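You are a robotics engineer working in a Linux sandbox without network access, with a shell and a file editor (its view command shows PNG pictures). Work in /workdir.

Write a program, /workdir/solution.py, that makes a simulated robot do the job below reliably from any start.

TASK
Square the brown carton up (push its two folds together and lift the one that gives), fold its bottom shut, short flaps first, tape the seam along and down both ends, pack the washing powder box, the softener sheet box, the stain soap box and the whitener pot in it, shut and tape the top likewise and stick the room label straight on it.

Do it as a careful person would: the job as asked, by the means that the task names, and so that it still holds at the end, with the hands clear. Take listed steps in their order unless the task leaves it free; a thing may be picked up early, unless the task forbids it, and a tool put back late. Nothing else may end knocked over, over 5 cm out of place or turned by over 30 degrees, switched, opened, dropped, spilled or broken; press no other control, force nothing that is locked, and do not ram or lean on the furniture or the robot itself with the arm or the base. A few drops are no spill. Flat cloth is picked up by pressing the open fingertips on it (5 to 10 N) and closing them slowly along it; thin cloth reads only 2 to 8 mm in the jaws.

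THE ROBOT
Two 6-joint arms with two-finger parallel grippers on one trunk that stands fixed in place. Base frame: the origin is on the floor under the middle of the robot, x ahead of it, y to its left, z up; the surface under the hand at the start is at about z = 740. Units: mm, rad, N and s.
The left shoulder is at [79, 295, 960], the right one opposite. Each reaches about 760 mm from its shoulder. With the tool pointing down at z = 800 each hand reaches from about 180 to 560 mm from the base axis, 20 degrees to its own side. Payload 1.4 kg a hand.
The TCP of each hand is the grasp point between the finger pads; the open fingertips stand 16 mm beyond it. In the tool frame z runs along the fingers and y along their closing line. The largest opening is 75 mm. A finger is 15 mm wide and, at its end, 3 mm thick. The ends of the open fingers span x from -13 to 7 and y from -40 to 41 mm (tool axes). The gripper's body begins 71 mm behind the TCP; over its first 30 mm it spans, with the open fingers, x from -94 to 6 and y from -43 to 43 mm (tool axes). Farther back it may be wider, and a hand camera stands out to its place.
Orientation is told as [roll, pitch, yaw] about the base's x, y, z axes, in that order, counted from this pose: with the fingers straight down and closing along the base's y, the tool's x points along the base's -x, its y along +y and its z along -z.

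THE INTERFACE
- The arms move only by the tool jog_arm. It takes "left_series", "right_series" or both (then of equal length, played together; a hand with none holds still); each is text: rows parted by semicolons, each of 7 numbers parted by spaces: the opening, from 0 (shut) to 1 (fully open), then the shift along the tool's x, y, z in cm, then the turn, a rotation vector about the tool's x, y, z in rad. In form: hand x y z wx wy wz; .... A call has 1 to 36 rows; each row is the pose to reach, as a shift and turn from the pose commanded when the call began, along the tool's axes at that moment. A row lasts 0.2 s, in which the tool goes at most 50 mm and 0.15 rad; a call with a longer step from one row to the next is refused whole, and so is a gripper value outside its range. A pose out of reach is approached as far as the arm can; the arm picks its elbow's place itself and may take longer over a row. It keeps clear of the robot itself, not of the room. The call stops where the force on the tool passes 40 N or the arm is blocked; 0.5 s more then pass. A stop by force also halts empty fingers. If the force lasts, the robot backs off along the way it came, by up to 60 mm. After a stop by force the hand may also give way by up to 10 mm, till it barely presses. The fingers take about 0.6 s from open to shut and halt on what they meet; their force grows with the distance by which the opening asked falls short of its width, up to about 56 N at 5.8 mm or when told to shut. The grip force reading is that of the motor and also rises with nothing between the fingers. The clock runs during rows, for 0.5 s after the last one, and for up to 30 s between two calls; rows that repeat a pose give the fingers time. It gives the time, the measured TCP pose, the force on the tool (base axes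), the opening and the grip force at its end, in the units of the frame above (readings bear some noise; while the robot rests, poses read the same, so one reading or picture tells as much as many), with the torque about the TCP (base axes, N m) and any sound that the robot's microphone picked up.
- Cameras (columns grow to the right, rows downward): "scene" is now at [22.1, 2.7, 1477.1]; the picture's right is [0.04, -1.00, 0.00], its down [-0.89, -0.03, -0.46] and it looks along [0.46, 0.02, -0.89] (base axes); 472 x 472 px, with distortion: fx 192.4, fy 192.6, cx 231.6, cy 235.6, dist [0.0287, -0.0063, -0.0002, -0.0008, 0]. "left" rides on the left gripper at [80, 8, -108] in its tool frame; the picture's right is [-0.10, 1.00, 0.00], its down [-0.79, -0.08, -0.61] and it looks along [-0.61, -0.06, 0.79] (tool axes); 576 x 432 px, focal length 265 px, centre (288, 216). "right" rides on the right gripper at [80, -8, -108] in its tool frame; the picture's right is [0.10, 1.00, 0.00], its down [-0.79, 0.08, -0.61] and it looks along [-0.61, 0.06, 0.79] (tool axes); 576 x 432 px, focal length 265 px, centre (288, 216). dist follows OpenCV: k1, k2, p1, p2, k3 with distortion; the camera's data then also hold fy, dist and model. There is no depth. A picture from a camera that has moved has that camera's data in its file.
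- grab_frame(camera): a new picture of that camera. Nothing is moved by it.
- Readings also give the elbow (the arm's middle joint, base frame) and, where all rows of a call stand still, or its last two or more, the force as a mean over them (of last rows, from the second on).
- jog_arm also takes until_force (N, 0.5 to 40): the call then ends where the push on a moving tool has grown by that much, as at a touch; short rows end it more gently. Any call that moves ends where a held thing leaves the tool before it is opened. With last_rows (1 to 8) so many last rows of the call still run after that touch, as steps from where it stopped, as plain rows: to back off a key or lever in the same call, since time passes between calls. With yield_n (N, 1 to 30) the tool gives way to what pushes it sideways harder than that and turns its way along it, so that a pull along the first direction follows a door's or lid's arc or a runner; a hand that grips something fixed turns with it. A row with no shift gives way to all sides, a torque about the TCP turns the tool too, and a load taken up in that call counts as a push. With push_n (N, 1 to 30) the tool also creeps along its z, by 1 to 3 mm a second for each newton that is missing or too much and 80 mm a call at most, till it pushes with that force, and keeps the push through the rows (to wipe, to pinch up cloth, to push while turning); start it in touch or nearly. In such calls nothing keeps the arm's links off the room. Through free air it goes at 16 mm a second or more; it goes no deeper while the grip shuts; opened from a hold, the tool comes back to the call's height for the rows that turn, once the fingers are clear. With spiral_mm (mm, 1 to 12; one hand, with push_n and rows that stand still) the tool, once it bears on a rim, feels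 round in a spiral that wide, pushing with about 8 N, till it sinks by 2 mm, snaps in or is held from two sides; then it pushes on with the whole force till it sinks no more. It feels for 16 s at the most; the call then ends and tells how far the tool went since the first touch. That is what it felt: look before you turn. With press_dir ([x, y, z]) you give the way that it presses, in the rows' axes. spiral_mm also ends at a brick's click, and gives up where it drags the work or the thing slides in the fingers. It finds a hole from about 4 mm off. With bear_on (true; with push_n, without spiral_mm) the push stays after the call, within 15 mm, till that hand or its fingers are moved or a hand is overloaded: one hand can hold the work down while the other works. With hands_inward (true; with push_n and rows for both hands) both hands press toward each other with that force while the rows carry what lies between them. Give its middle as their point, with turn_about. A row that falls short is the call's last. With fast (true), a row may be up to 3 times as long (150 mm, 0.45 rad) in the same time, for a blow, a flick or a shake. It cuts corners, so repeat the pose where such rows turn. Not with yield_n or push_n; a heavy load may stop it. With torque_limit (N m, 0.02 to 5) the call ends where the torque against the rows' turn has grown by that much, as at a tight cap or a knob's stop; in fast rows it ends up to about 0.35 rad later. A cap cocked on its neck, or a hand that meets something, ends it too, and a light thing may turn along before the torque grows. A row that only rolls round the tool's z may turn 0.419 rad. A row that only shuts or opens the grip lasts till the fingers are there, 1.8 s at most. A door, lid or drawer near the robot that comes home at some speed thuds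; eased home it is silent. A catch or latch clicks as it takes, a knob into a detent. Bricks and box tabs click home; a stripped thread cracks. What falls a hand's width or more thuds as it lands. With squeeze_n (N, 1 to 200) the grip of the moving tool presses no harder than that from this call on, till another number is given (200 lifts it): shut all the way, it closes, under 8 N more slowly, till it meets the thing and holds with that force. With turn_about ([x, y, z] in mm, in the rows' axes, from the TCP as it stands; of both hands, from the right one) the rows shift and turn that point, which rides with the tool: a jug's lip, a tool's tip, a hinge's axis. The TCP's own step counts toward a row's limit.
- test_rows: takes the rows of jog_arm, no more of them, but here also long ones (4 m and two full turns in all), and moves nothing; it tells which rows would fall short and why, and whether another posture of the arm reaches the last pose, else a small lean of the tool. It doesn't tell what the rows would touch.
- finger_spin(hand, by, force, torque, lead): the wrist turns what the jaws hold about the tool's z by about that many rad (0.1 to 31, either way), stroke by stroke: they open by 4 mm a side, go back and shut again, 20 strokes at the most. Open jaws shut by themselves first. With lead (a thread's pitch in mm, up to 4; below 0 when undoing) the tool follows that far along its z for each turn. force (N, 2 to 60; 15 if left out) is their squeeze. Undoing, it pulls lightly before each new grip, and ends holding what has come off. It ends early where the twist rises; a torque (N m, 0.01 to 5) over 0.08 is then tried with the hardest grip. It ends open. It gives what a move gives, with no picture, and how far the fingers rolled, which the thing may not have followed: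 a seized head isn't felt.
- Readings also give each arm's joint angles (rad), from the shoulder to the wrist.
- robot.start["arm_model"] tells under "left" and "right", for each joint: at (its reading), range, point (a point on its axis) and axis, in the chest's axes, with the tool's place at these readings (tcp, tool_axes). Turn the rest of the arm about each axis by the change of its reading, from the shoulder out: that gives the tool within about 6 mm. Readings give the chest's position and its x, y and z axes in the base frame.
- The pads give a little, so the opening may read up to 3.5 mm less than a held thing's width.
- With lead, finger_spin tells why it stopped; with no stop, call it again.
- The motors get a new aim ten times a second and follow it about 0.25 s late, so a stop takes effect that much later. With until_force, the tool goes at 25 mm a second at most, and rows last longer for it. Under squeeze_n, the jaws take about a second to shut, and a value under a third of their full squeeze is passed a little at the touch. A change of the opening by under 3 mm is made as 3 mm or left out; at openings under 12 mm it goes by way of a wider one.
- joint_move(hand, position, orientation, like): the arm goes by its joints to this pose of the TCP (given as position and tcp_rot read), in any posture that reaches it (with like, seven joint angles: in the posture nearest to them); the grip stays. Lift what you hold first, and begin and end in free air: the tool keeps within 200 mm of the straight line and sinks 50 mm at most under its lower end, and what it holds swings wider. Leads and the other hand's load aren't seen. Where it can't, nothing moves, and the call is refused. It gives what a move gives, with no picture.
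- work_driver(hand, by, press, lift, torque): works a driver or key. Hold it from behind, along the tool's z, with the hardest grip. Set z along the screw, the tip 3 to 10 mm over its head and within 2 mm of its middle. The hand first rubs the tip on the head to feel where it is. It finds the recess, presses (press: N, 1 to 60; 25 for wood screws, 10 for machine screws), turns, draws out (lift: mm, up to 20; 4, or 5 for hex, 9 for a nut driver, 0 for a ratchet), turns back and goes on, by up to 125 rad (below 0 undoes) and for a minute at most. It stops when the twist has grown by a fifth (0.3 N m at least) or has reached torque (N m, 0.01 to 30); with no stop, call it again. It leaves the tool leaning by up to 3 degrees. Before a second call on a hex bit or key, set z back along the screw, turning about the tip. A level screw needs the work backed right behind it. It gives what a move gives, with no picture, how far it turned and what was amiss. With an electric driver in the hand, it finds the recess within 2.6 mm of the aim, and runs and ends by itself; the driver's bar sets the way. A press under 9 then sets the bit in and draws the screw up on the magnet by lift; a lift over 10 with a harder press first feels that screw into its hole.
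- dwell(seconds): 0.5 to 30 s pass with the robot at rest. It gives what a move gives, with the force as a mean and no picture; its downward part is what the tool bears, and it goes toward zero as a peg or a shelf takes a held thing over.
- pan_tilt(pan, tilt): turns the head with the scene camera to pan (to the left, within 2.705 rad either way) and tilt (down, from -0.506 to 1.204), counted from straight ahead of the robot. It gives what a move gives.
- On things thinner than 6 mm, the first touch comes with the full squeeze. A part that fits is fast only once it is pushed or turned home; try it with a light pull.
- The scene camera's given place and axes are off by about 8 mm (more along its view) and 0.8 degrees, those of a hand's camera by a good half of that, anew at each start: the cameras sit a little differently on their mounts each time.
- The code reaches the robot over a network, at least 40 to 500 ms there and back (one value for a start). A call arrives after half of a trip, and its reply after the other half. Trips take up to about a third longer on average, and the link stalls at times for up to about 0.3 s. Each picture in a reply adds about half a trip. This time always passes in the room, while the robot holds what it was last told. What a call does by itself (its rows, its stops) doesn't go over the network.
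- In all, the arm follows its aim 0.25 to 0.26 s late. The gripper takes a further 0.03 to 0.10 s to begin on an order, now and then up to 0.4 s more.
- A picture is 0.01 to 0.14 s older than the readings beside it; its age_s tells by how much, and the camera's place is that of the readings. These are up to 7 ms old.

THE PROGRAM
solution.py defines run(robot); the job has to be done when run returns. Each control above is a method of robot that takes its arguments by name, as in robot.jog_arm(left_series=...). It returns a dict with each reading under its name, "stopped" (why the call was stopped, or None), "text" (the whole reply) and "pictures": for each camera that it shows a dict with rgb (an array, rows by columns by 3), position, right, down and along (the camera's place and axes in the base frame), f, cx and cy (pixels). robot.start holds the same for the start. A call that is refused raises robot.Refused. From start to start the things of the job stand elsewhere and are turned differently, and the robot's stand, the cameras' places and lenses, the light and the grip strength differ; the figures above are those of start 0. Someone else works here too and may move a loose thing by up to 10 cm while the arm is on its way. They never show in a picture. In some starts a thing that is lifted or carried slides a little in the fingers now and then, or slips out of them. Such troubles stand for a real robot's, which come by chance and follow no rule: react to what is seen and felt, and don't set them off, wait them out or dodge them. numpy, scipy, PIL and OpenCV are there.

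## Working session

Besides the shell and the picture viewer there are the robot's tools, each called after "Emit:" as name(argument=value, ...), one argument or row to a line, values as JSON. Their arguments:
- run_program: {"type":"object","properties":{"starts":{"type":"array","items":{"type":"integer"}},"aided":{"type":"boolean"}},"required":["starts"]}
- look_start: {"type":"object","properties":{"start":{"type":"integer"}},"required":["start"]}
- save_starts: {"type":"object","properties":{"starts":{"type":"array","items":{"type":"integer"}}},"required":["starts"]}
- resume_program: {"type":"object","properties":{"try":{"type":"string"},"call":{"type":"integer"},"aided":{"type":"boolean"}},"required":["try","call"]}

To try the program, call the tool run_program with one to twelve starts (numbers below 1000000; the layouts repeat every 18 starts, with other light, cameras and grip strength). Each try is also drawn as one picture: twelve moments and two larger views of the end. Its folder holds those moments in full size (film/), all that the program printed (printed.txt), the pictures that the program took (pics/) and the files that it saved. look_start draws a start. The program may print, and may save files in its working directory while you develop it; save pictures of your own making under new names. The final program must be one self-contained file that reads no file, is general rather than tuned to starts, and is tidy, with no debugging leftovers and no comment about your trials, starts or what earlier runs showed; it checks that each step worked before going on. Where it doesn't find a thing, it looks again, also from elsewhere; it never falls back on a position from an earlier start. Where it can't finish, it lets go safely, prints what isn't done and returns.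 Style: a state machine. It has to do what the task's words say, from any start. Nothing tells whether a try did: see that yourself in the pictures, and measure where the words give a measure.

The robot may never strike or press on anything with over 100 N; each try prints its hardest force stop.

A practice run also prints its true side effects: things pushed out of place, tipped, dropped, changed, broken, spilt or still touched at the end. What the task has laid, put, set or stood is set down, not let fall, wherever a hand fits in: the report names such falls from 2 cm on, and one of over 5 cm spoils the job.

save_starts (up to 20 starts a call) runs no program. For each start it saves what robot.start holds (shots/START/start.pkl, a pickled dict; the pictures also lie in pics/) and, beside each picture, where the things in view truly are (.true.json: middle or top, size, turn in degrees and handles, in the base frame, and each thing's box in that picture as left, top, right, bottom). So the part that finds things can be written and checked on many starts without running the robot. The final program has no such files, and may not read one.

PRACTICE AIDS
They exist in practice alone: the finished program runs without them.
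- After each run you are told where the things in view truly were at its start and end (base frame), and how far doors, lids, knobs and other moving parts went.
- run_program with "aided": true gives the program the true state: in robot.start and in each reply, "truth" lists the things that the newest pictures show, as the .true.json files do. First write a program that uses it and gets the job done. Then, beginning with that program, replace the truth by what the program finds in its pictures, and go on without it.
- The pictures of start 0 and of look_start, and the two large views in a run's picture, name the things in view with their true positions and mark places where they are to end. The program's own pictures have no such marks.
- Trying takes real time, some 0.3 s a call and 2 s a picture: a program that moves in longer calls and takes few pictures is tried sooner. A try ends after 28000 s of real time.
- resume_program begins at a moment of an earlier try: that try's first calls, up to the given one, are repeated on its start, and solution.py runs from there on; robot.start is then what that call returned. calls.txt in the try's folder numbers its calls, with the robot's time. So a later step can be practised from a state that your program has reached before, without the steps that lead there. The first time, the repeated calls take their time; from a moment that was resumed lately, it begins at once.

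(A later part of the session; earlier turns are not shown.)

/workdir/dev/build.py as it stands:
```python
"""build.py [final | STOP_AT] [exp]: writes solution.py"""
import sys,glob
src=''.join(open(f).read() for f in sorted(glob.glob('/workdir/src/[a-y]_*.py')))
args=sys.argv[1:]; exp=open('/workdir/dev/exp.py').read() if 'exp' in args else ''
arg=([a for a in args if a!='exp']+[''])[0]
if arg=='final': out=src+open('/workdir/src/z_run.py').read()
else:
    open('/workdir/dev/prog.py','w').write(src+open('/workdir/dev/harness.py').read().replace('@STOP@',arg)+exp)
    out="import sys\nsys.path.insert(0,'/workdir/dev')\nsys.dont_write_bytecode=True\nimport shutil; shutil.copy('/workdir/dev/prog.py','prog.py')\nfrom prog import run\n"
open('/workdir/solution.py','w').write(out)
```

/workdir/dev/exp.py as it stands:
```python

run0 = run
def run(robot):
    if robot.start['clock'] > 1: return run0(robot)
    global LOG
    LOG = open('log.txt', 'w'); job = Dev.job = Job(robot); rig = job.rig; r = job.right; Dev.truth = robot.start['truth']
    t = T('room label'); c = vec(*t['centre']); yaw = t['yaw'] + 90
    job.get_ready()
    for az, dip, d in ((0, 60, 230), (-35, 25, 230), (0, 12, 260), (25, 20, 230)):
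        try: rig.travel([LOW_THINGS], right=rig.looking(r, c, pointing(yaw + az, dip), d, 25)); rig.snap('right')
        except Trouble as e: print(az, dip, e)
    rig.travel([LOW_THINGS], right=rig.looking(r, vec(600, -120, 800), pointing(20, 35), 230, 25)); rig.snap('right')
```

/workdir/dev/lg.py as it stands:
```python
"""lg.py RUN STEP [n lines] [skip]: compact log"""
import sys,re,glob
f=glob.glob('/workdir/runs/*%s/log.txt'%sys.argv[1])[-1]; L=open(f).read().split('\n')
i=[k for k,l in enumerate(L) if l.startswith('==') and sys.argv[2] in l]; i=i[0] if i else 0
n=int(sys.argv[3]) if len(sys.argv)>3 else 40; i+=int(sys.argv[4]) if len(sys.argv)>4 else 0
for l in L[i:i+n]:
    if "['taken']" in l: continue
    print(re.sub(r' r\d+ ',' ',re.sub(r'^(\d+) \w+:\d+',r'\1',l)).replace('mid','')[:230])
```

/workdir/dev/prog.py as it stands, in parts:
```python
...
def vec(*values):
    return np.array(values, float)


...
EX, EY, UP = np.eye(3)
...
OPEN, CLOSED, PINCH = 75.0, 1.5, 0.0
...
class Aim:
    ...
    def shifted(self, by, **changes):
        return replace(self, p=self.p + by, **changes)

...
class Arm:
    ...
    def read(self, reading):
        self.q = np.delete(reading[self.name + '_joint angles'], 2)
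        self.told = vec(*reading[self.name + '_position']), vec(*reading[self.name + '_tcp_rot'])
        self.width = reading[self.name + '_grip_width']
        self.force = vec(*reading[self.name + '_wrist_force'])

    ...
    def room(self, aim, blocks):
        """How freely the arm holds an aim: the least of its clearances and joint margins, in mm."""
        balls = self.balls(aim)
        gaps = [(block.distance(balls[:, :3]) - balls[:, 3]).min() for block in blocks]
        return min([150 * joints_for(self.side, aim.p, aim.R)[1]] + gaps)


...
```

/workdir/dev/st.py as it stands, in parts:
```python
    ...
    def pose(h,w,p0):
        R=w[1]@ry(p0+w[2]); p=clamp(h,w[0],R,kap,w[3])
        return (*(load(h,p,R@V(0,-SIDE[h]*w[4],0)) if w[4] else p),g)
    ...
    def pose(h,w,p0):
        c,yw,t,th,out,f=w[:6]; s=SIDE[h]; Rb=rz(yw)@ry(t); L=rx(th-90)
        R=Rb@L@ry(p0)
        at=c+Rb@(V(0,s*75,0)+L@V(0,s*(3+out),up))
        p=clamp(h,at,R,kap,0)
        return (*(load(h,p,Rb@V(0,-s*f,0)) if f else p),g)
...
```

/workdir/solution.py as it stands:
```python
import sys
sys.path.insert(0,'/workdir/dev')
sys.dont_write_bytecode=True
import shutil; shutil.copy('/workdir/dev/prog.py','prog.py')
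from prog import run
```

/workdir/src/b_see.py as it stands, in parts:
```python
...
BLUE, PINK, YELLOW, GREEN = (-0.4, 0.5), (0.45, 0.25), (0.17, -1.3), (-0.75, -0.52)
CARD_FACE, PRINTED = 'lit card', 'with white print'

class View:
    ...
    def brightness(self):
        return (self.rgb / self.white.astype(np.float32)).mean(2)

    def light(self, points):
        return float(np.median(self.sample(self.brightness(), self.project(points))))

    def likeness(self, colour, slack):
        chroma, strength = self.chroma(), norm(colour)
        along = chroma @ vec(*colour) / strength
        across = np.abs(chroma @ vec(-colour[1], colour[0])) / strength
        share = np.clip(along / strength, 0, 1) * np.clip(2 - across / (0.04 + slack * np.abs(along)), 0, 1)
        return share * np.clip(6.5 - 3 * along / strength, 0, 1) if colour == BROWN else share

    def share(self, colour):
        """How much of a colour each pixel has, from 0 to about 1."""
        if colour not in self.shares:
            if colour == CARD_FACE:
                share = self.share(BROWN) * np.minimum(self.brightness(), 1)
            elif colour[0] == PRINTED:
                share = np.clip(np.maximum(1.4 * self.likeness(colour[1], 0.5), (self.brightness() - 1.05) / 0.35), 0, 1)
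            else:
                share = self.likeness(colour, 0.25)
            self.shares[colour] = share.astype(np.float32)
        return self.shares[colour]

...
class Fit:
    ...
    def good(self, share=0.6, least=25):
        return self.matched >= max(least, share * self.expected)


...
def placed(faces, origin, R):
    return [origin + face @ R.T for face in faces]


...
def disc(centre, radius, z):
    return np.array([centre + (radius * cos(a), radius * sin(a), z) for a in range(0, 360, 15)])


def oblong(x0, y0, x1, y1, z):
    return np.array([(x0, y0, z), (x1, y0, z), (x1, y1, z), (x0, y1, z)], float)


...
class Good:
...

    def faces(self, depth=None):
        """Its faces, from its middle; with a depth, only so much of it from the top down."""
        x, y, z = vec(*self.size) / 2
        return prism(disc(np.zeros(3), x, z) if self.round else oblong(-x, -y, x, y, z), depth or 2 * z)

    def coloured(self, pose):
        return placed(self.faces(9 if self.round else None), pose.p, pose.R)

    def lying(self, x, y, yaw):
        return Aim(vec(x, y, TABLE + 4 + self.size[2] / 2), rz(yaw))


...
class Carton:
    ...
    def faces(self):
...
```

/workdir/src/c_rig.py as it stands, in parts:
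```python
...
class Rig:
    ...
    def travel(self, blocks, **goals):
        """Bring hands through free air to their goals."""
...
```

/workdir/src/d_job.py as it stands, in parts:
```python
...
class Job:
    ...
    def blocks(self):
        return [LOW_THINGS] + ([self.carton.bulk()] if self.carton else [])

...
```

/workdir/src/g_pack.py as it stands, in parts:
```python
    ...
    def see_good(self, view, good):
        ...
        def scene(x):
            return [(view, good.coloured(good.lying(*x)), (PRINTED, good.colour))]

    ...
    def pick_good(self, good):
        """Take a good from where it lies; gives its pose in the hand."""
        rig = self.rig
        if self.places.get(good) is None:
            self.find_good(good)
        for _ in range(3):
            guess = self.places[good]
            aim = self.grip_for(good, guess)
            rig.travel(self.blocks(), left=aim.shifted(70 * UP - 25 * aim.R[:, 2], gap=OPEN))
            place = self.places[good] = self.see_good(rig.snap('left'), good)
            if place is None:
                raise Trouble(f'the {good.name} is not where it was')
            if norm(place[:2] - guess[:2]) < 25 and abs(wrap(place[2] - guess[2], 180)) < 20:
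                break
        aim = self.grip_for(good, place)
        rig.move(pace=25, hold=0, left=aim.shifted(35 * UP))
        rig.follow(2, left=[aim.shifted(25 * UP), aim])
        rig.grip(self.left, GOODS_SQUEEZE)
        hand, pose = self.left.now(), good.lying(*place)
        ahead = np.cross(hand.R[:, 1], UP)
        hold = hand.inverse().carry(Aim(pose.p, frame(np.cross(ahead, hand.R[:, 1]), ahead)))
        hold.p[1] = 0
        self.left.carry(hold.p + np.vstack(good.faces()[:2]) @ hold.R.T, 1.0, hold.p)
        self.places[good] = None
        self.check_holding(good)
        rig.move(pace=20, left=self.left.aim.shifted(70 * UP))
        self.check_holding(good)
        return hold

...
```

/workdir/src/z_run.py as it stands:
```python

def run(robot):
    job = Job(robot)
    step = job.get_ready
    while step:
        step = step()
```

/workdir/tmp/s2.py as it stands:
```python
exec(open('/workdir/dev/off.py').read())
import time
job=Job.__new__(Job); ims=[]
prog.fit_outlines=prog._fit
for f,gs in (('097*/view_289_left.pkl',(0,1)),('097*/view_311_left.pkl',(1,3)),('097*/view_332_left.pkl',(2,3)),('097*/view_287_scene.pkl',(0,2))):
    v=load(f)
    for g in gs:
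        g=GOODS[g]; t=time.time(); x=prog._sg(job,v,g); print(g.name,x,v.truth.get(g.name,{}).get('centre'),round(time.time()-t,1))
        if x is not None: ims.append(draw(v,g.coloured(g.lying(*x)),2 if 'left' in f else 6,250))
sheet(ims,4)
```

View /workdir/tmp/m.jpg

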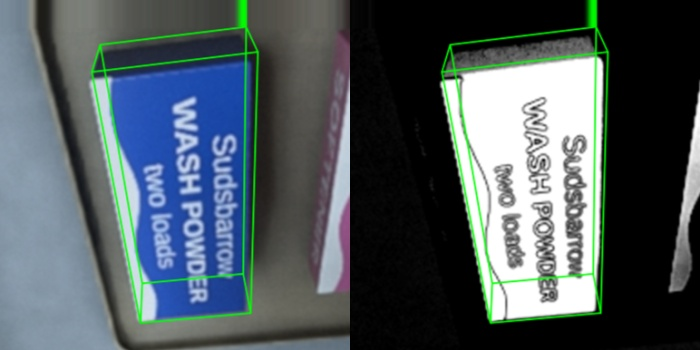

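```bash
cd /workdir && python - <<'E'
s=open('src/b_see.py').read()
s=s.replace("""                share = np.clip(np.maximum(1.4 * self.likeness(colour[1], 0.5), (self.brightness() - 1.05) / 0.35), 0, 1)
""","""                share, light = self.likeness(colour[1], 0.4), (self.rgb / self.white).max(2)
                share = share * np.clip(2.5 * light / np.percentile(np.r_[light[share > 0.8], 1], 70) - 1, 0, 1)
                share = np.clip(np.maximum(1.3 * share, (self.brightness() - 1.05) / 0.35), 0, 1)
""")
s=s.replace("'lit card', 'with white print'","'lit card', 'lit, with white print'")
a=s.index("    def faces(self, depth=None):"); b=s.index("    def lying(self")
s=s[:a]+'''    def top(self):
        x, y, z = vec(*self.size) / 2
        return disc(np.zeros(3), x, z) if self.round else oblong(-x, -y, x, y, z)

    def corners(self):
        return np.vstack([self.top(), self.top() * (1, 1, -1)])

'''+s[b:]
open('src/b_see.py','w').write(s)
s=open('src/g_pack.py').read()
s=s.replace("""            return [(view, good.coloured(good.lying(*x)), (PRINTED, good.colour))]""","""            pose = good.lying(*x)
            return [(view, placed([good.top()], pose.p, pose.R), (PRINTED, good.colour))]""")
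s=s.replace("np.vstack(good.faces()[:2]) @","good.corners() @")
s=s.replace("left=aim.shifted(70 * UP - 25 * aim.R[:, 2], gap=OPEN))","left=aim.shifted(70 * UP + aim.R @ vec(22, 0, -25), gap=OPEN))")
open('src/g_pack.py','w').write(s)
E
sed -i 's/g.coloured(g.lying(\*x))/placed([g.top()],g.lying(*x).p,g.lying(*x).R)/' tmp/s2.py; python dev/build.py && python tmp/s2.py;  for n in 4 5; do FROM=pack python dev/dry2.py $n 2>&1 | cut -c1-130 | uniq | grep -E "pack|pick|TROU"; done
```

```text
washing powder box [317.  239.9   9.7] [328.0, 229.0, 760.0] 0.1
softener sheet box [303.2 322.9   8.9] [315.0, 313.0, 757.0] 0.1
softener sheet box [301.4 323.8   9.3] [315.0, 313.0, 757.0] 0.1
whitener pot [327.9 418.3   0. ] [344.0, 410.0, 764.0] 0.1
stain soap box [242.8 405.2 -81. ] [259.0, 397.0, 757.0] 0.1
whitener pot [325.1 420.3   0.3] [344.0, 410.0, 764.0] 0.1
washing powder box [322.7 232.9   9.2] [328.0, 229.0, 760.0] 0.1
stain soap box [257.7 400.4 -81.7] [259.0, 397.0, 757.0] 0.1
    pack:1832 l room 8
    pick_good:1792 l room 9
    pack:1832 l room 0
    pick_good:1792 l room 5
    pack:1832 l ik 0.00@7/41 [-0.23, 1.27, 0.26, 1.02, 0.97, -0.57]
```

View /workdir/tmp/m.jpg

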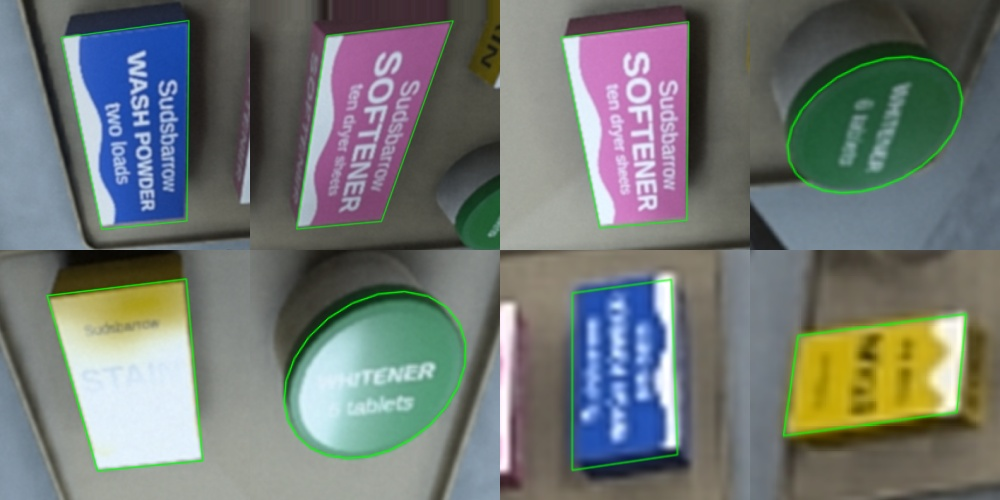

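```bash
cd /workdir && python - <<'E'
s=open('src/g_pack.py').read()
s=s.replace("""            rig.travel(self.blocks(), left=aim.shifted(70 * UP + aim.R @ vec(22, 0, -25), gap=OPEN))
""","""            looks = [aim.shifted(rise * UP + aim.R @ vec(back, 0, -25), gap=OPEN)
                     for rise, back in ((70, 22), (85, 10), (100, 0))]
            rig.travel(self.blocks(), left=max(looks, key=lambda look: min(20, self.left.room(look, rig.fixed))))
""")
open('src/g_pack.py','w').write(s)
E
python dev/build.py
```

```text
(no output)
```

Emit:
resume_program(
  try="104_start4",
  call=382,
  aided=true,
)

```text
start 4: the program ran to its end; ended at 872 s after 116 calls; force stops 0; side effects: kit carton left top is still touched; kit gun is still touched; kit carton back top is still touched; picture: runs/105_start4/film.png
truly, at the start (base frame, mm): brown carton middle [338.0, -48.0, 742.0], turned -110.0 degrees; washing powder box middle [328.0, 229.0, 760.0], turned 9.0 degrees; brown carton inside top [299.0, -34.0, 818.0], turned -110.0 degrees; softener sheet box middle [315.0, 313.0, 757.0], turned 9.0 degrees; stain soap box middle [259.0, 397.0, 757.0], turned 9.0 degrees; whitener pot middle [344.0, 410.0, 764.0], turned 9.0 degrees; room label middle [580.0, -457.0, 815.0], turned -79.0 degrees; brown carton left wall middle [350.0, -15.0, 748.0], turned to 2.0 degrees (shut 90.0, open 0.0); brown carton back wall middle [287.0, -189.0, 751.0], turned to 178.0 degrees (shut 90.0, open 0.0); brown carton front bottom flap middle [257.0, -19.0, 742.0], turned to 0.0 degrees (shut 90.0, open 0.0); brown carton left bottom flap middle [273.0, 13.0, 748.0], turned to 0.0 degrees (shut 90.0, open 0.0); brown carton front top flap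 middle [419.0, -78.0, 742.0], turned to 0.0 degrees (shut 90.0, open 0.0); brown carton left top flap middle [428.0, -43.0, 748.0], turned to 0.0 degrees (shut 90.0, open 0.0); brown carton back bottom flap middle [206.0, -160.0, 751.0], turned to 0.0 degrees (shut 90.0, open 0.0); brown carton back top flap middle [368.0, -219.0, 751.0], turned to 0.0 degrees (shut 90.0, open 0.0); goods tray middle [315.0, 316.0, 746.0], turned 9.0 degrees
truly, at the end (base frame, mm): brown carton middle [465.0, 102.0, 790.0], turned -27.0 degrees; washing powder box middle [456.0, 60.0, 763.0], turned -32.0 degrees; brown carton inside top [430.0, 34.0, 748.0], turned -27.0 degrees; softener sheet box middle [416.0, 3.0, 760.0], turned -26.0 degrees; room label middle [580.0, -457.0, 815.0], turned -79.0 degrees; brown carton left top flap middle [365.0, 68.0, 822.0], turned to 109.3 degrees (shut 90.0, open 0.0); red tape gun middle [548.0, -102.0, 953.0], turned -5.0 degrees; brown carton left wall middle [332.0, 84.0, 790.0], turned to 88.3 degrees (shut 90.0, open 0.0); brown carton back top flap middle [398.0, -36.0, 876.0], turned to 1.0 degrees (shut 90.0, open 0.0); brown carton back wall middle [398.0, -37.0, 790.0], turned to 91.7 degrees (shut 90.0, open 0.0); brown carton front top flap middle [457.0, 87.0, 873.0], turned to 25.2 degrees (shut 90.0, open 0.0); brown carton front bottom flap middle [447.0, 68.0, 742.0], turned to 90.0 degrees (shut 90.0, open 0.0); brown carton right top flap middle [497.0, -2.0, 840.0], turned to 81.7 degrees (shut 90.0, open 0.0); brown carton right wall middle [531.0, -19.0, 790.0], turned to 88.3 degrees (shut 90.0, open 0.0); carton leaflet middle [672.0, -114.0, 873.0], turned -90.0 degrees; goods tray middle [315.0, 316.0, 746.0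], turned 9.0 degrees
truly, parts that move: brown carton left wall turns from 90 (shut) to 0 (open) degrees: 2 at the start, 2 to 89 on the way, 88.3 at the end; brown carton back wall turns from 90 (shut) to 0 (open) degrees: 178 at the start, 91 to 178 on the way, 91.7 at the end; brown carton front bottom flap turns from 90 (shut) to 0 (open) degrees: 0 at the start, 0 to 90.3 on the way, 90 at the end; brown carton left bottom flap turns from 90 (shut) to 0 (open) degrees: 0 at the start, 0 to 89.9 on the way, 89.7 at the end; brown carton front top flap turns from 90 (shut) to 0 (open) degrees: 0 at the start, 0 to 64.7 on the way, 25.2 at the end; brown carton left top flap turns from 90 (shut) to 0 (open) degrees: 0 at the start, -100.6 to 146.2 on the way, 109.3 at the end; brown carton back bottom flap turns from 90 (shut) to 0 (open) degrees: 0 at the start, 0 to 90.3 on the way, 90 at the end; brown carton back top flap turns from 90 (shut) to 0 (open) degrees: 0 at the start, -4.7 to 14.4 on the way, 1 at the end
resume 104_start4/ck_382_fold_short_flaps.sig 0.013
TROUBLE 498 tape_far_end the tape does not stick mid(431,32,790) y-27 t90 fBf=90 ftf=25 ltf=109 lw=88 rBf=89 rtf=81
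fold_short_flaps@382 fold_long_flaps@425 take_gun@439 tape_far_end@450 end@498 clock 872 real 297 mid(431,32,790) y-27 t90 fBf=90 ftf=25 ltf=109 lw=88 rBf=89 rtf=81
```

```bash
cd /workdir && sed -i "s/print(re.sub(r' r\\\\d+ ',' ',re.sub/l=re.sub(r' [a-z]Bf=(89|90)| lw=89| t90','',l) if 'tf=' in l else l\n    print(re.sub(r' r\\\\d+ ',' ',re.sub/" dev/lg.py; python dev/lg.py 105_start4 fold_short 42 24 | cut -c1-170
```

```text
406 r[502,-63,897] e[8,-3,-2] w13 F10 l[318,71,798] e[-3,8,-6] w28 F3 (403,-15,790) y-17 ltf=144 rtf=16
407 r[483,-61,890] e[6,-5,-4] w13 F11 l[318,71,799] e[-2,8,-5] w28 F3 (402,-16,790) y-18 ltf=144 rtf=30
408 r[471,-63,887] e[4,-9,-1] w13 F8 l[317,72,798] e[-3,9,-5] w28 F5 (398,-19,790) y-21 ltf=143 rtf=36
409 r[463,-58,877] e[0,-6,2] w13 F9 l[316,72,798] e[-3,9,-5] w28 F3 (398,-19,790) y-21 ltf=143 rtf=49
410 r[475,-58,866] e[2,1,4] w25 F9 l[316,72,798] e[-4,10,-4] w28 F2 (398,-19,790) y-21 ltf=144 rtf=56
411 r[480,-61,851] e[2,7,4] w55 F9 l[315,71,798] e[-4,9,-4] w28 F5 (398,-19,790) y-21 ltf=144 rtf=81
412 r[485,-68,831] e[5,6,3] w75 F7 l[314,71,797] e[-6,10,-5] w28 F5 (398,-19,790) y-21 ltf=144 rtf=106
  # 413 ['stopped in row 2 (left hand): the held thing left the tool; the commanded pose is now the measured one']
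414 r[490,-70,818] e[7,7,5] w75 F6 l[314,71,797] e[-8,9,-5] w28 F6 (398,-19,790) y-21 ltf=144 rtf=122
415 r[490,-75,809] e[10,3,2] w55 F7 l[315,68,797] e[-8,7,-5] w28 F8 (399,-21,790) y-19 ltf=144 rtf=132
416 r[488,-72,808] e[11,3,2] w41 F12 l[317,68,798] e[-7,5,-4] w28 F2 (401,-22,790) y-19 ltf=144 rtf=135
417 r[486,-74,816] e[9,1,11] w35 F10 l[316,68,798] e[-7,3,-4] w28 F5 (399,-23,793) y-20 ltf=143 rtf=135
418 r[486,-74,816] e[9,0,16] w35 F8 l[316,67,798] e[-7,1,-3] w28 F7 (399,-23,793) y-20 ltf=143 rtf=135
419 dwell  (399,-23,793) y-20 ltf=143 rtf=135
420 l[324,64,796] e[5,-4,4] w74 F6 r[482,-71,820] e[-5,1,3] w75 F12 (399,-23,790) y-20 ltf=114 rtf=114
421 l[339,45,914] e[-1,2,-4] w74 F4 r[465,-47,939] e[0,-1,-7] w75 F9 (399,-23,790) y-20 ltf=87 rtf=81
422 joint_move  
423 joint_move  
   fit see_carto:1227 [ -4.  -17.1  -3.2   0. ] 68 / 83 (399,-23,790) y-20 ltf=87 rtf=81
   seen [397.6 -18.8 792. ] yaw -20.3 corner 90.0 [88,88,0,0] wash[421,7,763]y-24t0 soft[388,-55,760]y-19t0 stai[396,-53,786]y70t0 whit[413,8,799]y7t0
== 425 fold_long_flaps clock 768
426 l[434,85,899] e[-1,2,-3] w14 F3 r[359,-122,898] e[-1,-2,-4] w1 F7 (399,-23,790) y-20 ltf=87 rtf=81
427 l[426,63,895] e[-1,1,-3] w2 F7 r[366,-99,896] e[-2,0,-2] w1 F7 (399,-23,790) y-20 ltf=87 rtf=81
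428 l[426,54,895] e[2,5,-5] w2 F8 r[371,-90,896] e[-2,-2,-3] w1 F8 (398,-26,790) y-19 btf=4 ftf=6 ltf=87 rtf=81
429 l[425,43,896] e[7,8,-3] w2 F7 r[381,-81,897] e[3,-6,-1] w1 F11 (398,-26,790) y-19 btf=13 ftf=13 ltf=87 rtf=81
430 l[424,34,894] e[14,13,0] w2 F9 r[374,-75,876] e[-6,-15,-17] w1 F16 (399,-18,790) y-22 btf=14 ftf=26 ltf=87 rtf=82
431 l[409,13,877] e[9,6,-6] w2 F7 r[367,-62,858] e[-21,-19,-34] w1 F13 (404,-1,790) y-31 btf=6 ftf=64 ltf=88 lw=88 rtf=87
432 l[380,1,859] e[-18,1,-15] w2 F7 r[389,-36,876] e[-13,-6,-19] w1 F7 (420,30,790) y-27 ftf=30 ltf=87 lw=88 rtf=82
433 l[397,-1,854] e[-15,1,-13] w2 F9 r[386,-39,852] e[-17,-9,-25] w1 F4 (425,33,790) y-29 ftf=30 ltf=87 lw=88 rtf=81
434 l[406,-2,852] e[-10,0,-4] w2 F13 r[385,-41,838] e[-21,-13,-29] w1 F4 (433,33,790) y-29 ftf=30 ltf=87 lw=88 rtf=82
435 l[408,-2,852] e[-8,-2,1] w2 F14 r[390,-39,842] e[-19,-13,-29] w1 F7 (434,32,790) y-28 ftf=30 ltf=87 lw=88 rtf=82
436 dwell  (434,32,790) y-28 ftf=30 ltf=87 lw=88 rtf=82
437 l[437,74,922] e[7,5,-8] w2 F5 r[370,-109,929] e[5,-3,-1] w1 F4 (434,32,790) y-28 ftf=25 ltf=87 lw=88 rtf=81
   fit see_carto:1227 [ 9.8  1.  -1.5 -0. ] 19 / 93 (434,32,790) y-28 ftf=25 ltf=87 lw=88 rtf=81
   seen [407.5 -17.7 792. ] yaw -21.9 corner 90.0 [90,90,52,52] wash[460,60,763]y-33t0 soft[418,3,760]y-27t0 stai[427,4,786]y62t0 whit[452,62,799]y-2t0
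== 439 take_gun clock 791
   fit see_gun:1390 [ 346.2 -440.    46.2] 91 / 130 (434,32,790) y-28 ftf=25 ltf=87 lw=88 rtf=81
442 r[327,-482,820] e[-1,1,0] w75 F3 F(469,101,790) L(336,86,790) y-28 ftf=25 ltf=87 lw=88 rtf=81
```

```bash
cd /workdir && for f in runs/08[3-9]*/log.txt runs/09*/log.txt; do awk -v f=$f '/^==/{s=$3} /fit see_carto/{for(i=1;i<=NF;i++) if($i=="/") printf "%s:%d/%d ", substr(s,1,10), $(i-1), $(i+1)} END{print ""}' $f; done | grep . | cut -c1-220 | head -30; grep -h "dwell" runs/08[3-6]*/log.txt | grep -E "fold_s|fold_l" | cut -c1-120 | head; grep -hA2 "== .* fold_long" runs/08*/log.txt | grep -v "==" | cut -c60-170 | head -12
```

```text
stand_up:27/60 square_up:17/59 square_up:26/48 
stand_up:35/60 square_up:41/74 square_up:56/80 fold_short:60/88 fold_long_:56/96 
stand_up:27/42 square_up:29/54 square_up:45/64 fold_short:53/78 fold_long_:47/79 
fold_long_:59/92 
fold_long_:47/85 
tape_seam:55/78 
tape_seam:49/75 
tape_seam:53/72 tip_over:58/92 tip_over:43/80 
tip_over:55/96 tip_over:49/82 
tip_over:55/96 tip_over:30/78 
tip_over:107/161 tip_over:83/114 turn_uprig:43/53 bend_near_:30/47 
bend_near_:60/107 pack:59/109 pack:42/102 
105 fold_shor:1182 dwell  mid(386,-46,870) y-177 t90 lBf=2 lw=84 rBf=152
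122 fold_shor:1191 dwell  mid(393,-55,864) y178 t90 lBf=144 lw=86 rBf=142
139 fold_long:1216 dwell  mid(394,-54,864) y177 t90 bBf=90 fBf=90 lBf=90 lw=89 rBf=91
106 fold_shor:1182 dwell  mid(376,-46,870) y-179 t89 lw=87 rBf=152
122 fold_shor:1191 dwell  mid(380,-52,864) y179 t90 lBf=151 lw=87 rBf=144
139 fold_long:1216 dwell  mid(380,-46,864) y-180 t90 bBf=90 fBf=90 lBf=90 lw=87 rBf=92
139 fold_long:1279 dwell  mid(397,-56,864) y177 t90 bBf=90 fBf=90 lBf=90 lw=89 rBf=91
139 fold_long:1279 dwell  mid(383,-46,864) y-178 t90 bBf=90 fBf=90 lBf=90 lw=87 rBf=92
-152,972] e[0,-3,-1] r1 w2 F4 mid(318,-181,864) y-126 t90 lBf=-3 lw=59
-129,967] e[-3,0,-2] r1 w2 F6 mid(306,-165,864) y-122 t90 lBf=-3 lw=59

157,970] e[1,-2,-3] r1 w2 F7 mid(397,-53,864) y180 t90 lBf=85 lw=88 rBf=91
-132,966] e[-3,0,-3] r1 w2 F7 mid(397,-54,864) y180 t90 lBf=85 lw=88 rBf=91

-149,969] e[-1,-1,-4] r1 w1 F7 mid(384,-51,864) y-178 t90 lBf=89 lw=89 rBf=92
-125,965] e[-4,0,-4] r1 w1 F7 mid(382,-48,864) y-180 t90 lBf=89 lw=88 rBf=92

156,970] e[1,-1,-3] r1 w2 F4 mid(397,-53,864) y180 t90 lBf=85 lw=88 rBf=91
-132,967] e[-1,0,-2] r1 w2 F6 mid(397,-54,864) y180 t90 lBf=85 lw=88 rBf=91
```

```bash
cd /workdir && wc -l src/*.py && cat src/a_core.py
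```

```text
  301 src/a_core.py
  383 src/b_see.py
  227 src/c_rig.py
  474 src/d_job.py
  251 src/e_tape.py
   81 src/f_turn.py
  140 src/g_pack.py
    6 src/z_run.py
 1863 total
"""Square, fold, tape, pack, shut, tape and label a carton with two arms.

Lengths are in mm, forces in N, joint angles in rad and all other angles in degrees.
"""
import copy
import itertools
from collections import Counter
from dataclasses import dataclass, field, replace

import cv2
import numpy as np
from scipy.ndimage import gaussian_filter1d, map_coordinates


class Trouble(Exception):
    """A step did not do what it should."""


# ---------------------------------------------------------------- geometry

def vec(*values):
    return np.array(values, float)


def unit(v):
    return np.asarray(v, float) / np.linalg.norm(v)


def norm(v):
    return float(np.linalg.norm(v))


def ramp(value, start, end):
    """0 up to start, 1 from end on, linear between."""
    return min(1.0, max(0.0, (value - start) / (end - start)))


def wrap(degrees, period=360):
    return (degrees + period / 2) % period - period / 2


def cos(degrees):
    return np.cos(np.radians(degrees))


def sin(degrees):
    return np.sin(np.radians(degrees))


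def heading(v):
    return float(np.degrees(np.arctan2(v[1], v[0])))


def rx(a):
    c, s = cos(a), sin(a)
    return np.array([[1, 0, 0], [0, c, -s], [0, s, c]])


def ry(a):
    c, s = cos(a), sin(a)
    return np.array([[c, 0, s], [0, 1, 0], [-s, 0, c]])


def rz(a):
    c, s = cos(a), sin(a)
    return np.array([[c, -s, 0], [s, c, 0], [0, 0, 1]])


def from_rotvec(w):
    return cv2.Rodrigues(np.asarray(w, float))[0]


def to_rotvec(R):
    return cv2.Rodrigues(np.ascontiguousarray(R))[0].ravel()


def frame(z, x):
    """Axes with the given z and an x as near to the given one as can be."""
    z = unit(z)
    x = unit(x - z * (x @ z))
    return np.column_stack([x, np.cross(z, x), z])


def grid(*axes):
    return np.array(list(itertools.product(*axes)), float)


EX, EY, UP = np.eye(3)
LEVEL = np.eye(3)
DOWN = np.diag([-1.0, 1.0, -1.0])
TABLE = 740.0


def tool(roll=0, pitch=0, yaw=0):
    return rz(yaw) @ ry(pitch) @ rx(roll) @ DOWN


def pointing(azimuth, dip, roll=0):
    """Tool axes with the fingers towards azimuth and dip below level; roll 0 has the camera below."""
    return rz(azimuth) @ ry(dip - 90) @ DOWN @ rz(roll)


# ---------------------------------------------------------------- arms

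JOINT_LOW = vec(-2.58, -1.535, 0.035, -1.535, 0.035, -2.059)
JOINT_HIGH = vec(3.019, 2.059, 3.054, 1.535, 3.106, 2.059)
STIFFNESS = vec(80, 80, 80, 11, 11, 11)
FRICTION = vec(7, 17, 18, 18, 17, 19) / 1000
PLAY = vec(3, 1, 0, 0, 2, 2.7) / 1000
UPPER_ARM, FOREARM, FOREARM_RISE, WRIST_DROP = 264, 245, 60, 74
WRIST_TO_TCP = vec(44, 0, 166.3)
TIP = vec(0, 0, 16)
OPEN, CLOSED, PINCH = 75.0, 1.5, 0.0


def finger(gap, side=1):
    """The end of one finger's pad in the tool frame."""
    return vec(0, side * gap / 2, 16)


def chain(side, q):
    """The joints' places and axes, the TCP and the tool's axes at joint angles q."""
    a = np.degrees(q)
    swing = rz(-side * a[0])
    base = vec(60, 300 * side, 960)
    shoulder = base + 20 * swing[:, 0]
    elbow = shoulder + swing @ ry(a[1]) @ vec(0, 0, UPPER_ARM)
    fore = elbow + swing @ ry(a[1] + a[2] - 90) @ vec(FOREARM, 0, FOREARM_RISE)
    link = swing @ ry(a[1] + a[2] + a[3] - 180)
    wrist = fore - WRIST_DROP * link[:, 2]
    hand = link @ rx(side * (a[4] - 90))
    R = hand @ rz(side * a[5]) @ DOWN
    places = np.array([base, shoulder, elbow, fore, wrist, wrist])
    axes = np.array([-side * UP, swing[:, 1], swing[:, 1], swing[:, 1], side * link[:, 0], side * hand[:, 2]])
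    return places, axes, wrist + R @ WRIST_TO_TCP, R


def joints_for(side, p, R):
    """Joint angles for a tool pose, and how far they stay from their limits."""
    wrist = p - R @ WRIST_TO_TCP - vec(60, 300 * side, 960)
    swing = heading(wrist)
    local = rz(-swing) @ R
    tilt = np.arcsin(np.clip(local[1, 2], -1, 1))
    pitch = np.arctan2(-local[0, 2], -local[2, 2])
    rest = (ry(np.degrees(pitch)) @ rx(np.degrees(tilt))).T @ local @ DOWN
    out = np.hypot(wrist[0], wrist[1]) - 20 + WRIST_DROP * np.sin(pitch)
    up = wrist[2] + WRIST_DROP * np.cos(pitch)
    span, lower = np.hypot(out, up), np.hypot(FOREARM, FOREARM_RISE)
    bend = np.arccos(np.clip((span ** 2 - UPPER_ARM ** 2 - lower ** 2) / (2 * UPPER_ARM * lower), -1, 1))
    shoulder = np.arctan2(out, up) - np.arctan2(lower * np.sin(bend), UPPER_ARM + lower * np.cos(bend))
    elbow = bend - np.arctan2(FOREARM, FOREARM_RISE)
    q = vec(-side * np.radians(swing), shoulder, elbow + np.pi / 2, pitch - shoulder - elbow + np.pi / 2,
            side * tilt + np.pi / 2, side * np.arctan2(rest[1, 0], rest[0, 0]))
    return q, min((q - JOINT_LOW).min(), (JOINT_HIGH - q).min(), (UPPER_ARM + lower - span) / 60)


@dataclass
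class Aim:
    """A pose of the TCP, an opening (None keeps it) and the force and torque that the hand exerts."""
    p: np.ndarray
    R: np.ndarray
    gap: float = None
    load: np.ndarray = field(default_factory=lambda: np.zeros(6))

    def at(self, point):
        return self.p + self.R @ point

    def shifted(self, by, **changes):
        return replace(self, p=self.p + by, **changes)

    def slack(self, **changes):
        return replace(self, load=np.zeros(6), **changes)

    def carry(self, local):
        """A pose that is given in this one's frame."""
        return Aim(self.at(local.p), self.R @ local.R, local.gap)

    def inverse(self):
        return Aim(-self.p @ self.R, self.R.T)

    def towards(self, other, t):
        R = self.R @ from_rotvec(to_rotvec(self.R.T @ other.R) * t)
        return Aim(self.p + (other.p - self.p) * t, R, other.gap, self.load + (other.load - self.load) * t)


def put(place, R, gap=None, force=(0, 0, 0), point=TIP):
    """The aim that has a point of the tool at a place, pushing there with a force."""
    lever = R @ point
    return Aim(place - lever, R, gap, np.r_[force, np.cross(lever / 1000, force)])


class Arm:
    """One arm: its calibration, and the commands that make its soft joints go where they should."""

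    def __init__(self, name, side, reading):
        self.name, self.side = name, side
        self.offset, self.mount = np.zeros(6), np.zeros(6)
        self.friction = FRICTION.copy()
        self.way = np.zeros(6)
        self.extra = np.zeros(3)
        self.carry()
        self.read(reading)
        self.start_afresh(self.width)

    def carry(self, points=np.zeros((0, 3)), weight=0.0, weight_at=np.zeros(3), work_point=None):
        """Note what the hand holds, in the tool's frame."""
        self.carried, self.weight, self.weight_at, self.work_point = points, weight, weight_at, work_point

    def read(self, reading):
        self.q = np.delete(reading[self.name + '_joint angles'], 2)
        self.told = vec(*reading[self.name + '_position']), vec(*reading[self.name + '_tcp_rot'])
        self.width = reading[self.name + '_grip_width']
        self.force = vec(*reading[self.name + '_wrist_force'])

    def start_afresh(self, gap):
        """Take the pose that is read as the one that is commanded."""
        self.sent = self.told[0], tool(*np.degrees(self.told[1]))
        self.aim = replace(self.now(), gap=gap)
        self.turned_at = self.q + self.offset

    def now(self):
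        _, _, p, R = chain(self.side, self.q + self.offset - PLAY * self.way)
        return Aim(p, R, self.width)

    def command(self, aim):
        """The pose to ask for so that the hand truly gets to the aim, against load and friction."""
        q = joints_for(self.side, aim.p, aim.R)[0]
        places, axes, _, _ = chain(self.side, q)
        moments = (np.cross(aim.p - places, aim.load[:3]) / 1000 + aim.load[3:]
                   + np.cross(aim.at(self.weight_at) - places, self.weight * UP) / 1000)
        q = q + (axes * moments).sum(1) / STIFFNESS
        gone = q - self.turned_at
        moved = (gone * self.way > 0) | (np.abs(gone) > 0.003)
        self.way = np.where(moved, np.sign(gone), self.way)
        self.turned_at = np.where(moved, q, self.turned_at)
        q = q - self.offset + (0.9 * self.friction + PLAY) * self.way
        return chain(self.side, np.clip(q, JOINT_LOW + 0.005, JOINT_HIGH - 0.005))[2:]

    def camera(self):
        return vec(80, 8 * self.side, -108)

    def hand_parts(self, aim):
        """Convex sets of points that enclose the fingers, the body, the wrist and the camera."""
        half = (self.width if aim.gap is None else aim.gap) / 2
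        parts = [FINGER * (1, s, 1) + (0, s * half, 0) for s in (1, -1)]
        parts += [BODY, WRIST, CAMERA_BOX + self.camera()]
        if len(self.carried):
            parts.append(self.carried)
        return [aim.p + part @ aim.R.T for part in parts]

    def link_balls(self, aim):
        q = joints_for(self.side, aim.p, aim.R)[0]
        places = chain(self.side, q)[0]
        return np.vstack([np.column_stack([np.linspace(places[i], places[i + 1], 7), np.full(7, radius)])
                          for i, radius in ((1, 42), (2, 36), (3, 36))])

    def balls(self, aim):
        """The arm as balls: x, y, z and radius. The part at the shoulder is left out."""
        hand = np.vstack(self.hand_parts(aim))
        return np.vstack([self.link_balls(aim)[3:], np.column_stack([hand, np.zeros(len(hand))])])

    def room(self, aim, blocks):
        """How freely the arm holds an aim: the least of its clearances and joint margins, in mm."""
        balls = self.balls(aim)
        gaps = [(block.distance(balls[:, :3]) - balls[:, 3]).min() for block in blocks]
        return min([150 * joints_for(self.side, aim.p, aim.R)[1]] + gaps)


FINGER = np.array([(x, y, z) for z in (16, 5, -12, -30, -55, -71) for k in [min(1, (16 - z) / 71)]
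                   for x in (7, -3 - 27 * k, -13 - 52 * k) for y in (0, 3 + 22 * k)])
BODY = grid((-94, -44, 6), (-43, 0, 43), (-101, -86, -71))
WRIST = np.array([(-44 + 33 * cos(a), 33 * sin(a), z) for a in range(0, 360, 45) for z in (-120, -145, -170, -195)])
CAMERA_BOX = np.vstack([grid((-15, 15), (-15, 15), (-28, 0)) @ ry(-38).T, [(-25, 0, -10), (-50, 0, -17)]])


@dataclass
class Block:
    """A box that the arms keep away from."""
    centre: np.ndarray
    R: np.ndarray
    half: np.ndarray

    @staticmethod
    def between(low, high):
        low, high = vec(*low), vec(*high)
        return Block((low + high) / 2, LEVEL, (high - low) / 2)

    def distance(self, points):
        d = np.abs((points - self.centre) @ self.R) - self.half
        return np.linalg.norm(np.maximum(d, 0), axis=1) + np.minimum(d.max(1), 0)


PLATFORM = Block.between((-300, -430, 600), (152, 430, 892))
MAST = Block.between((-85, -35, 890), (5, 35, 1600))
TABLE_TOP = Block.between((0, -900, 600), (1200, 900, TABLE))
LOW_THINGS = Block.between((0, -900, 600), (1200, 900, TABLE + 75))


def ball_gap(a, b):
    return (np.linalg.norm(a[:, None, :3] - b[None, :, :3], axis=2) - a[:, None, 3] - b[None, :, 3]).min()
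```

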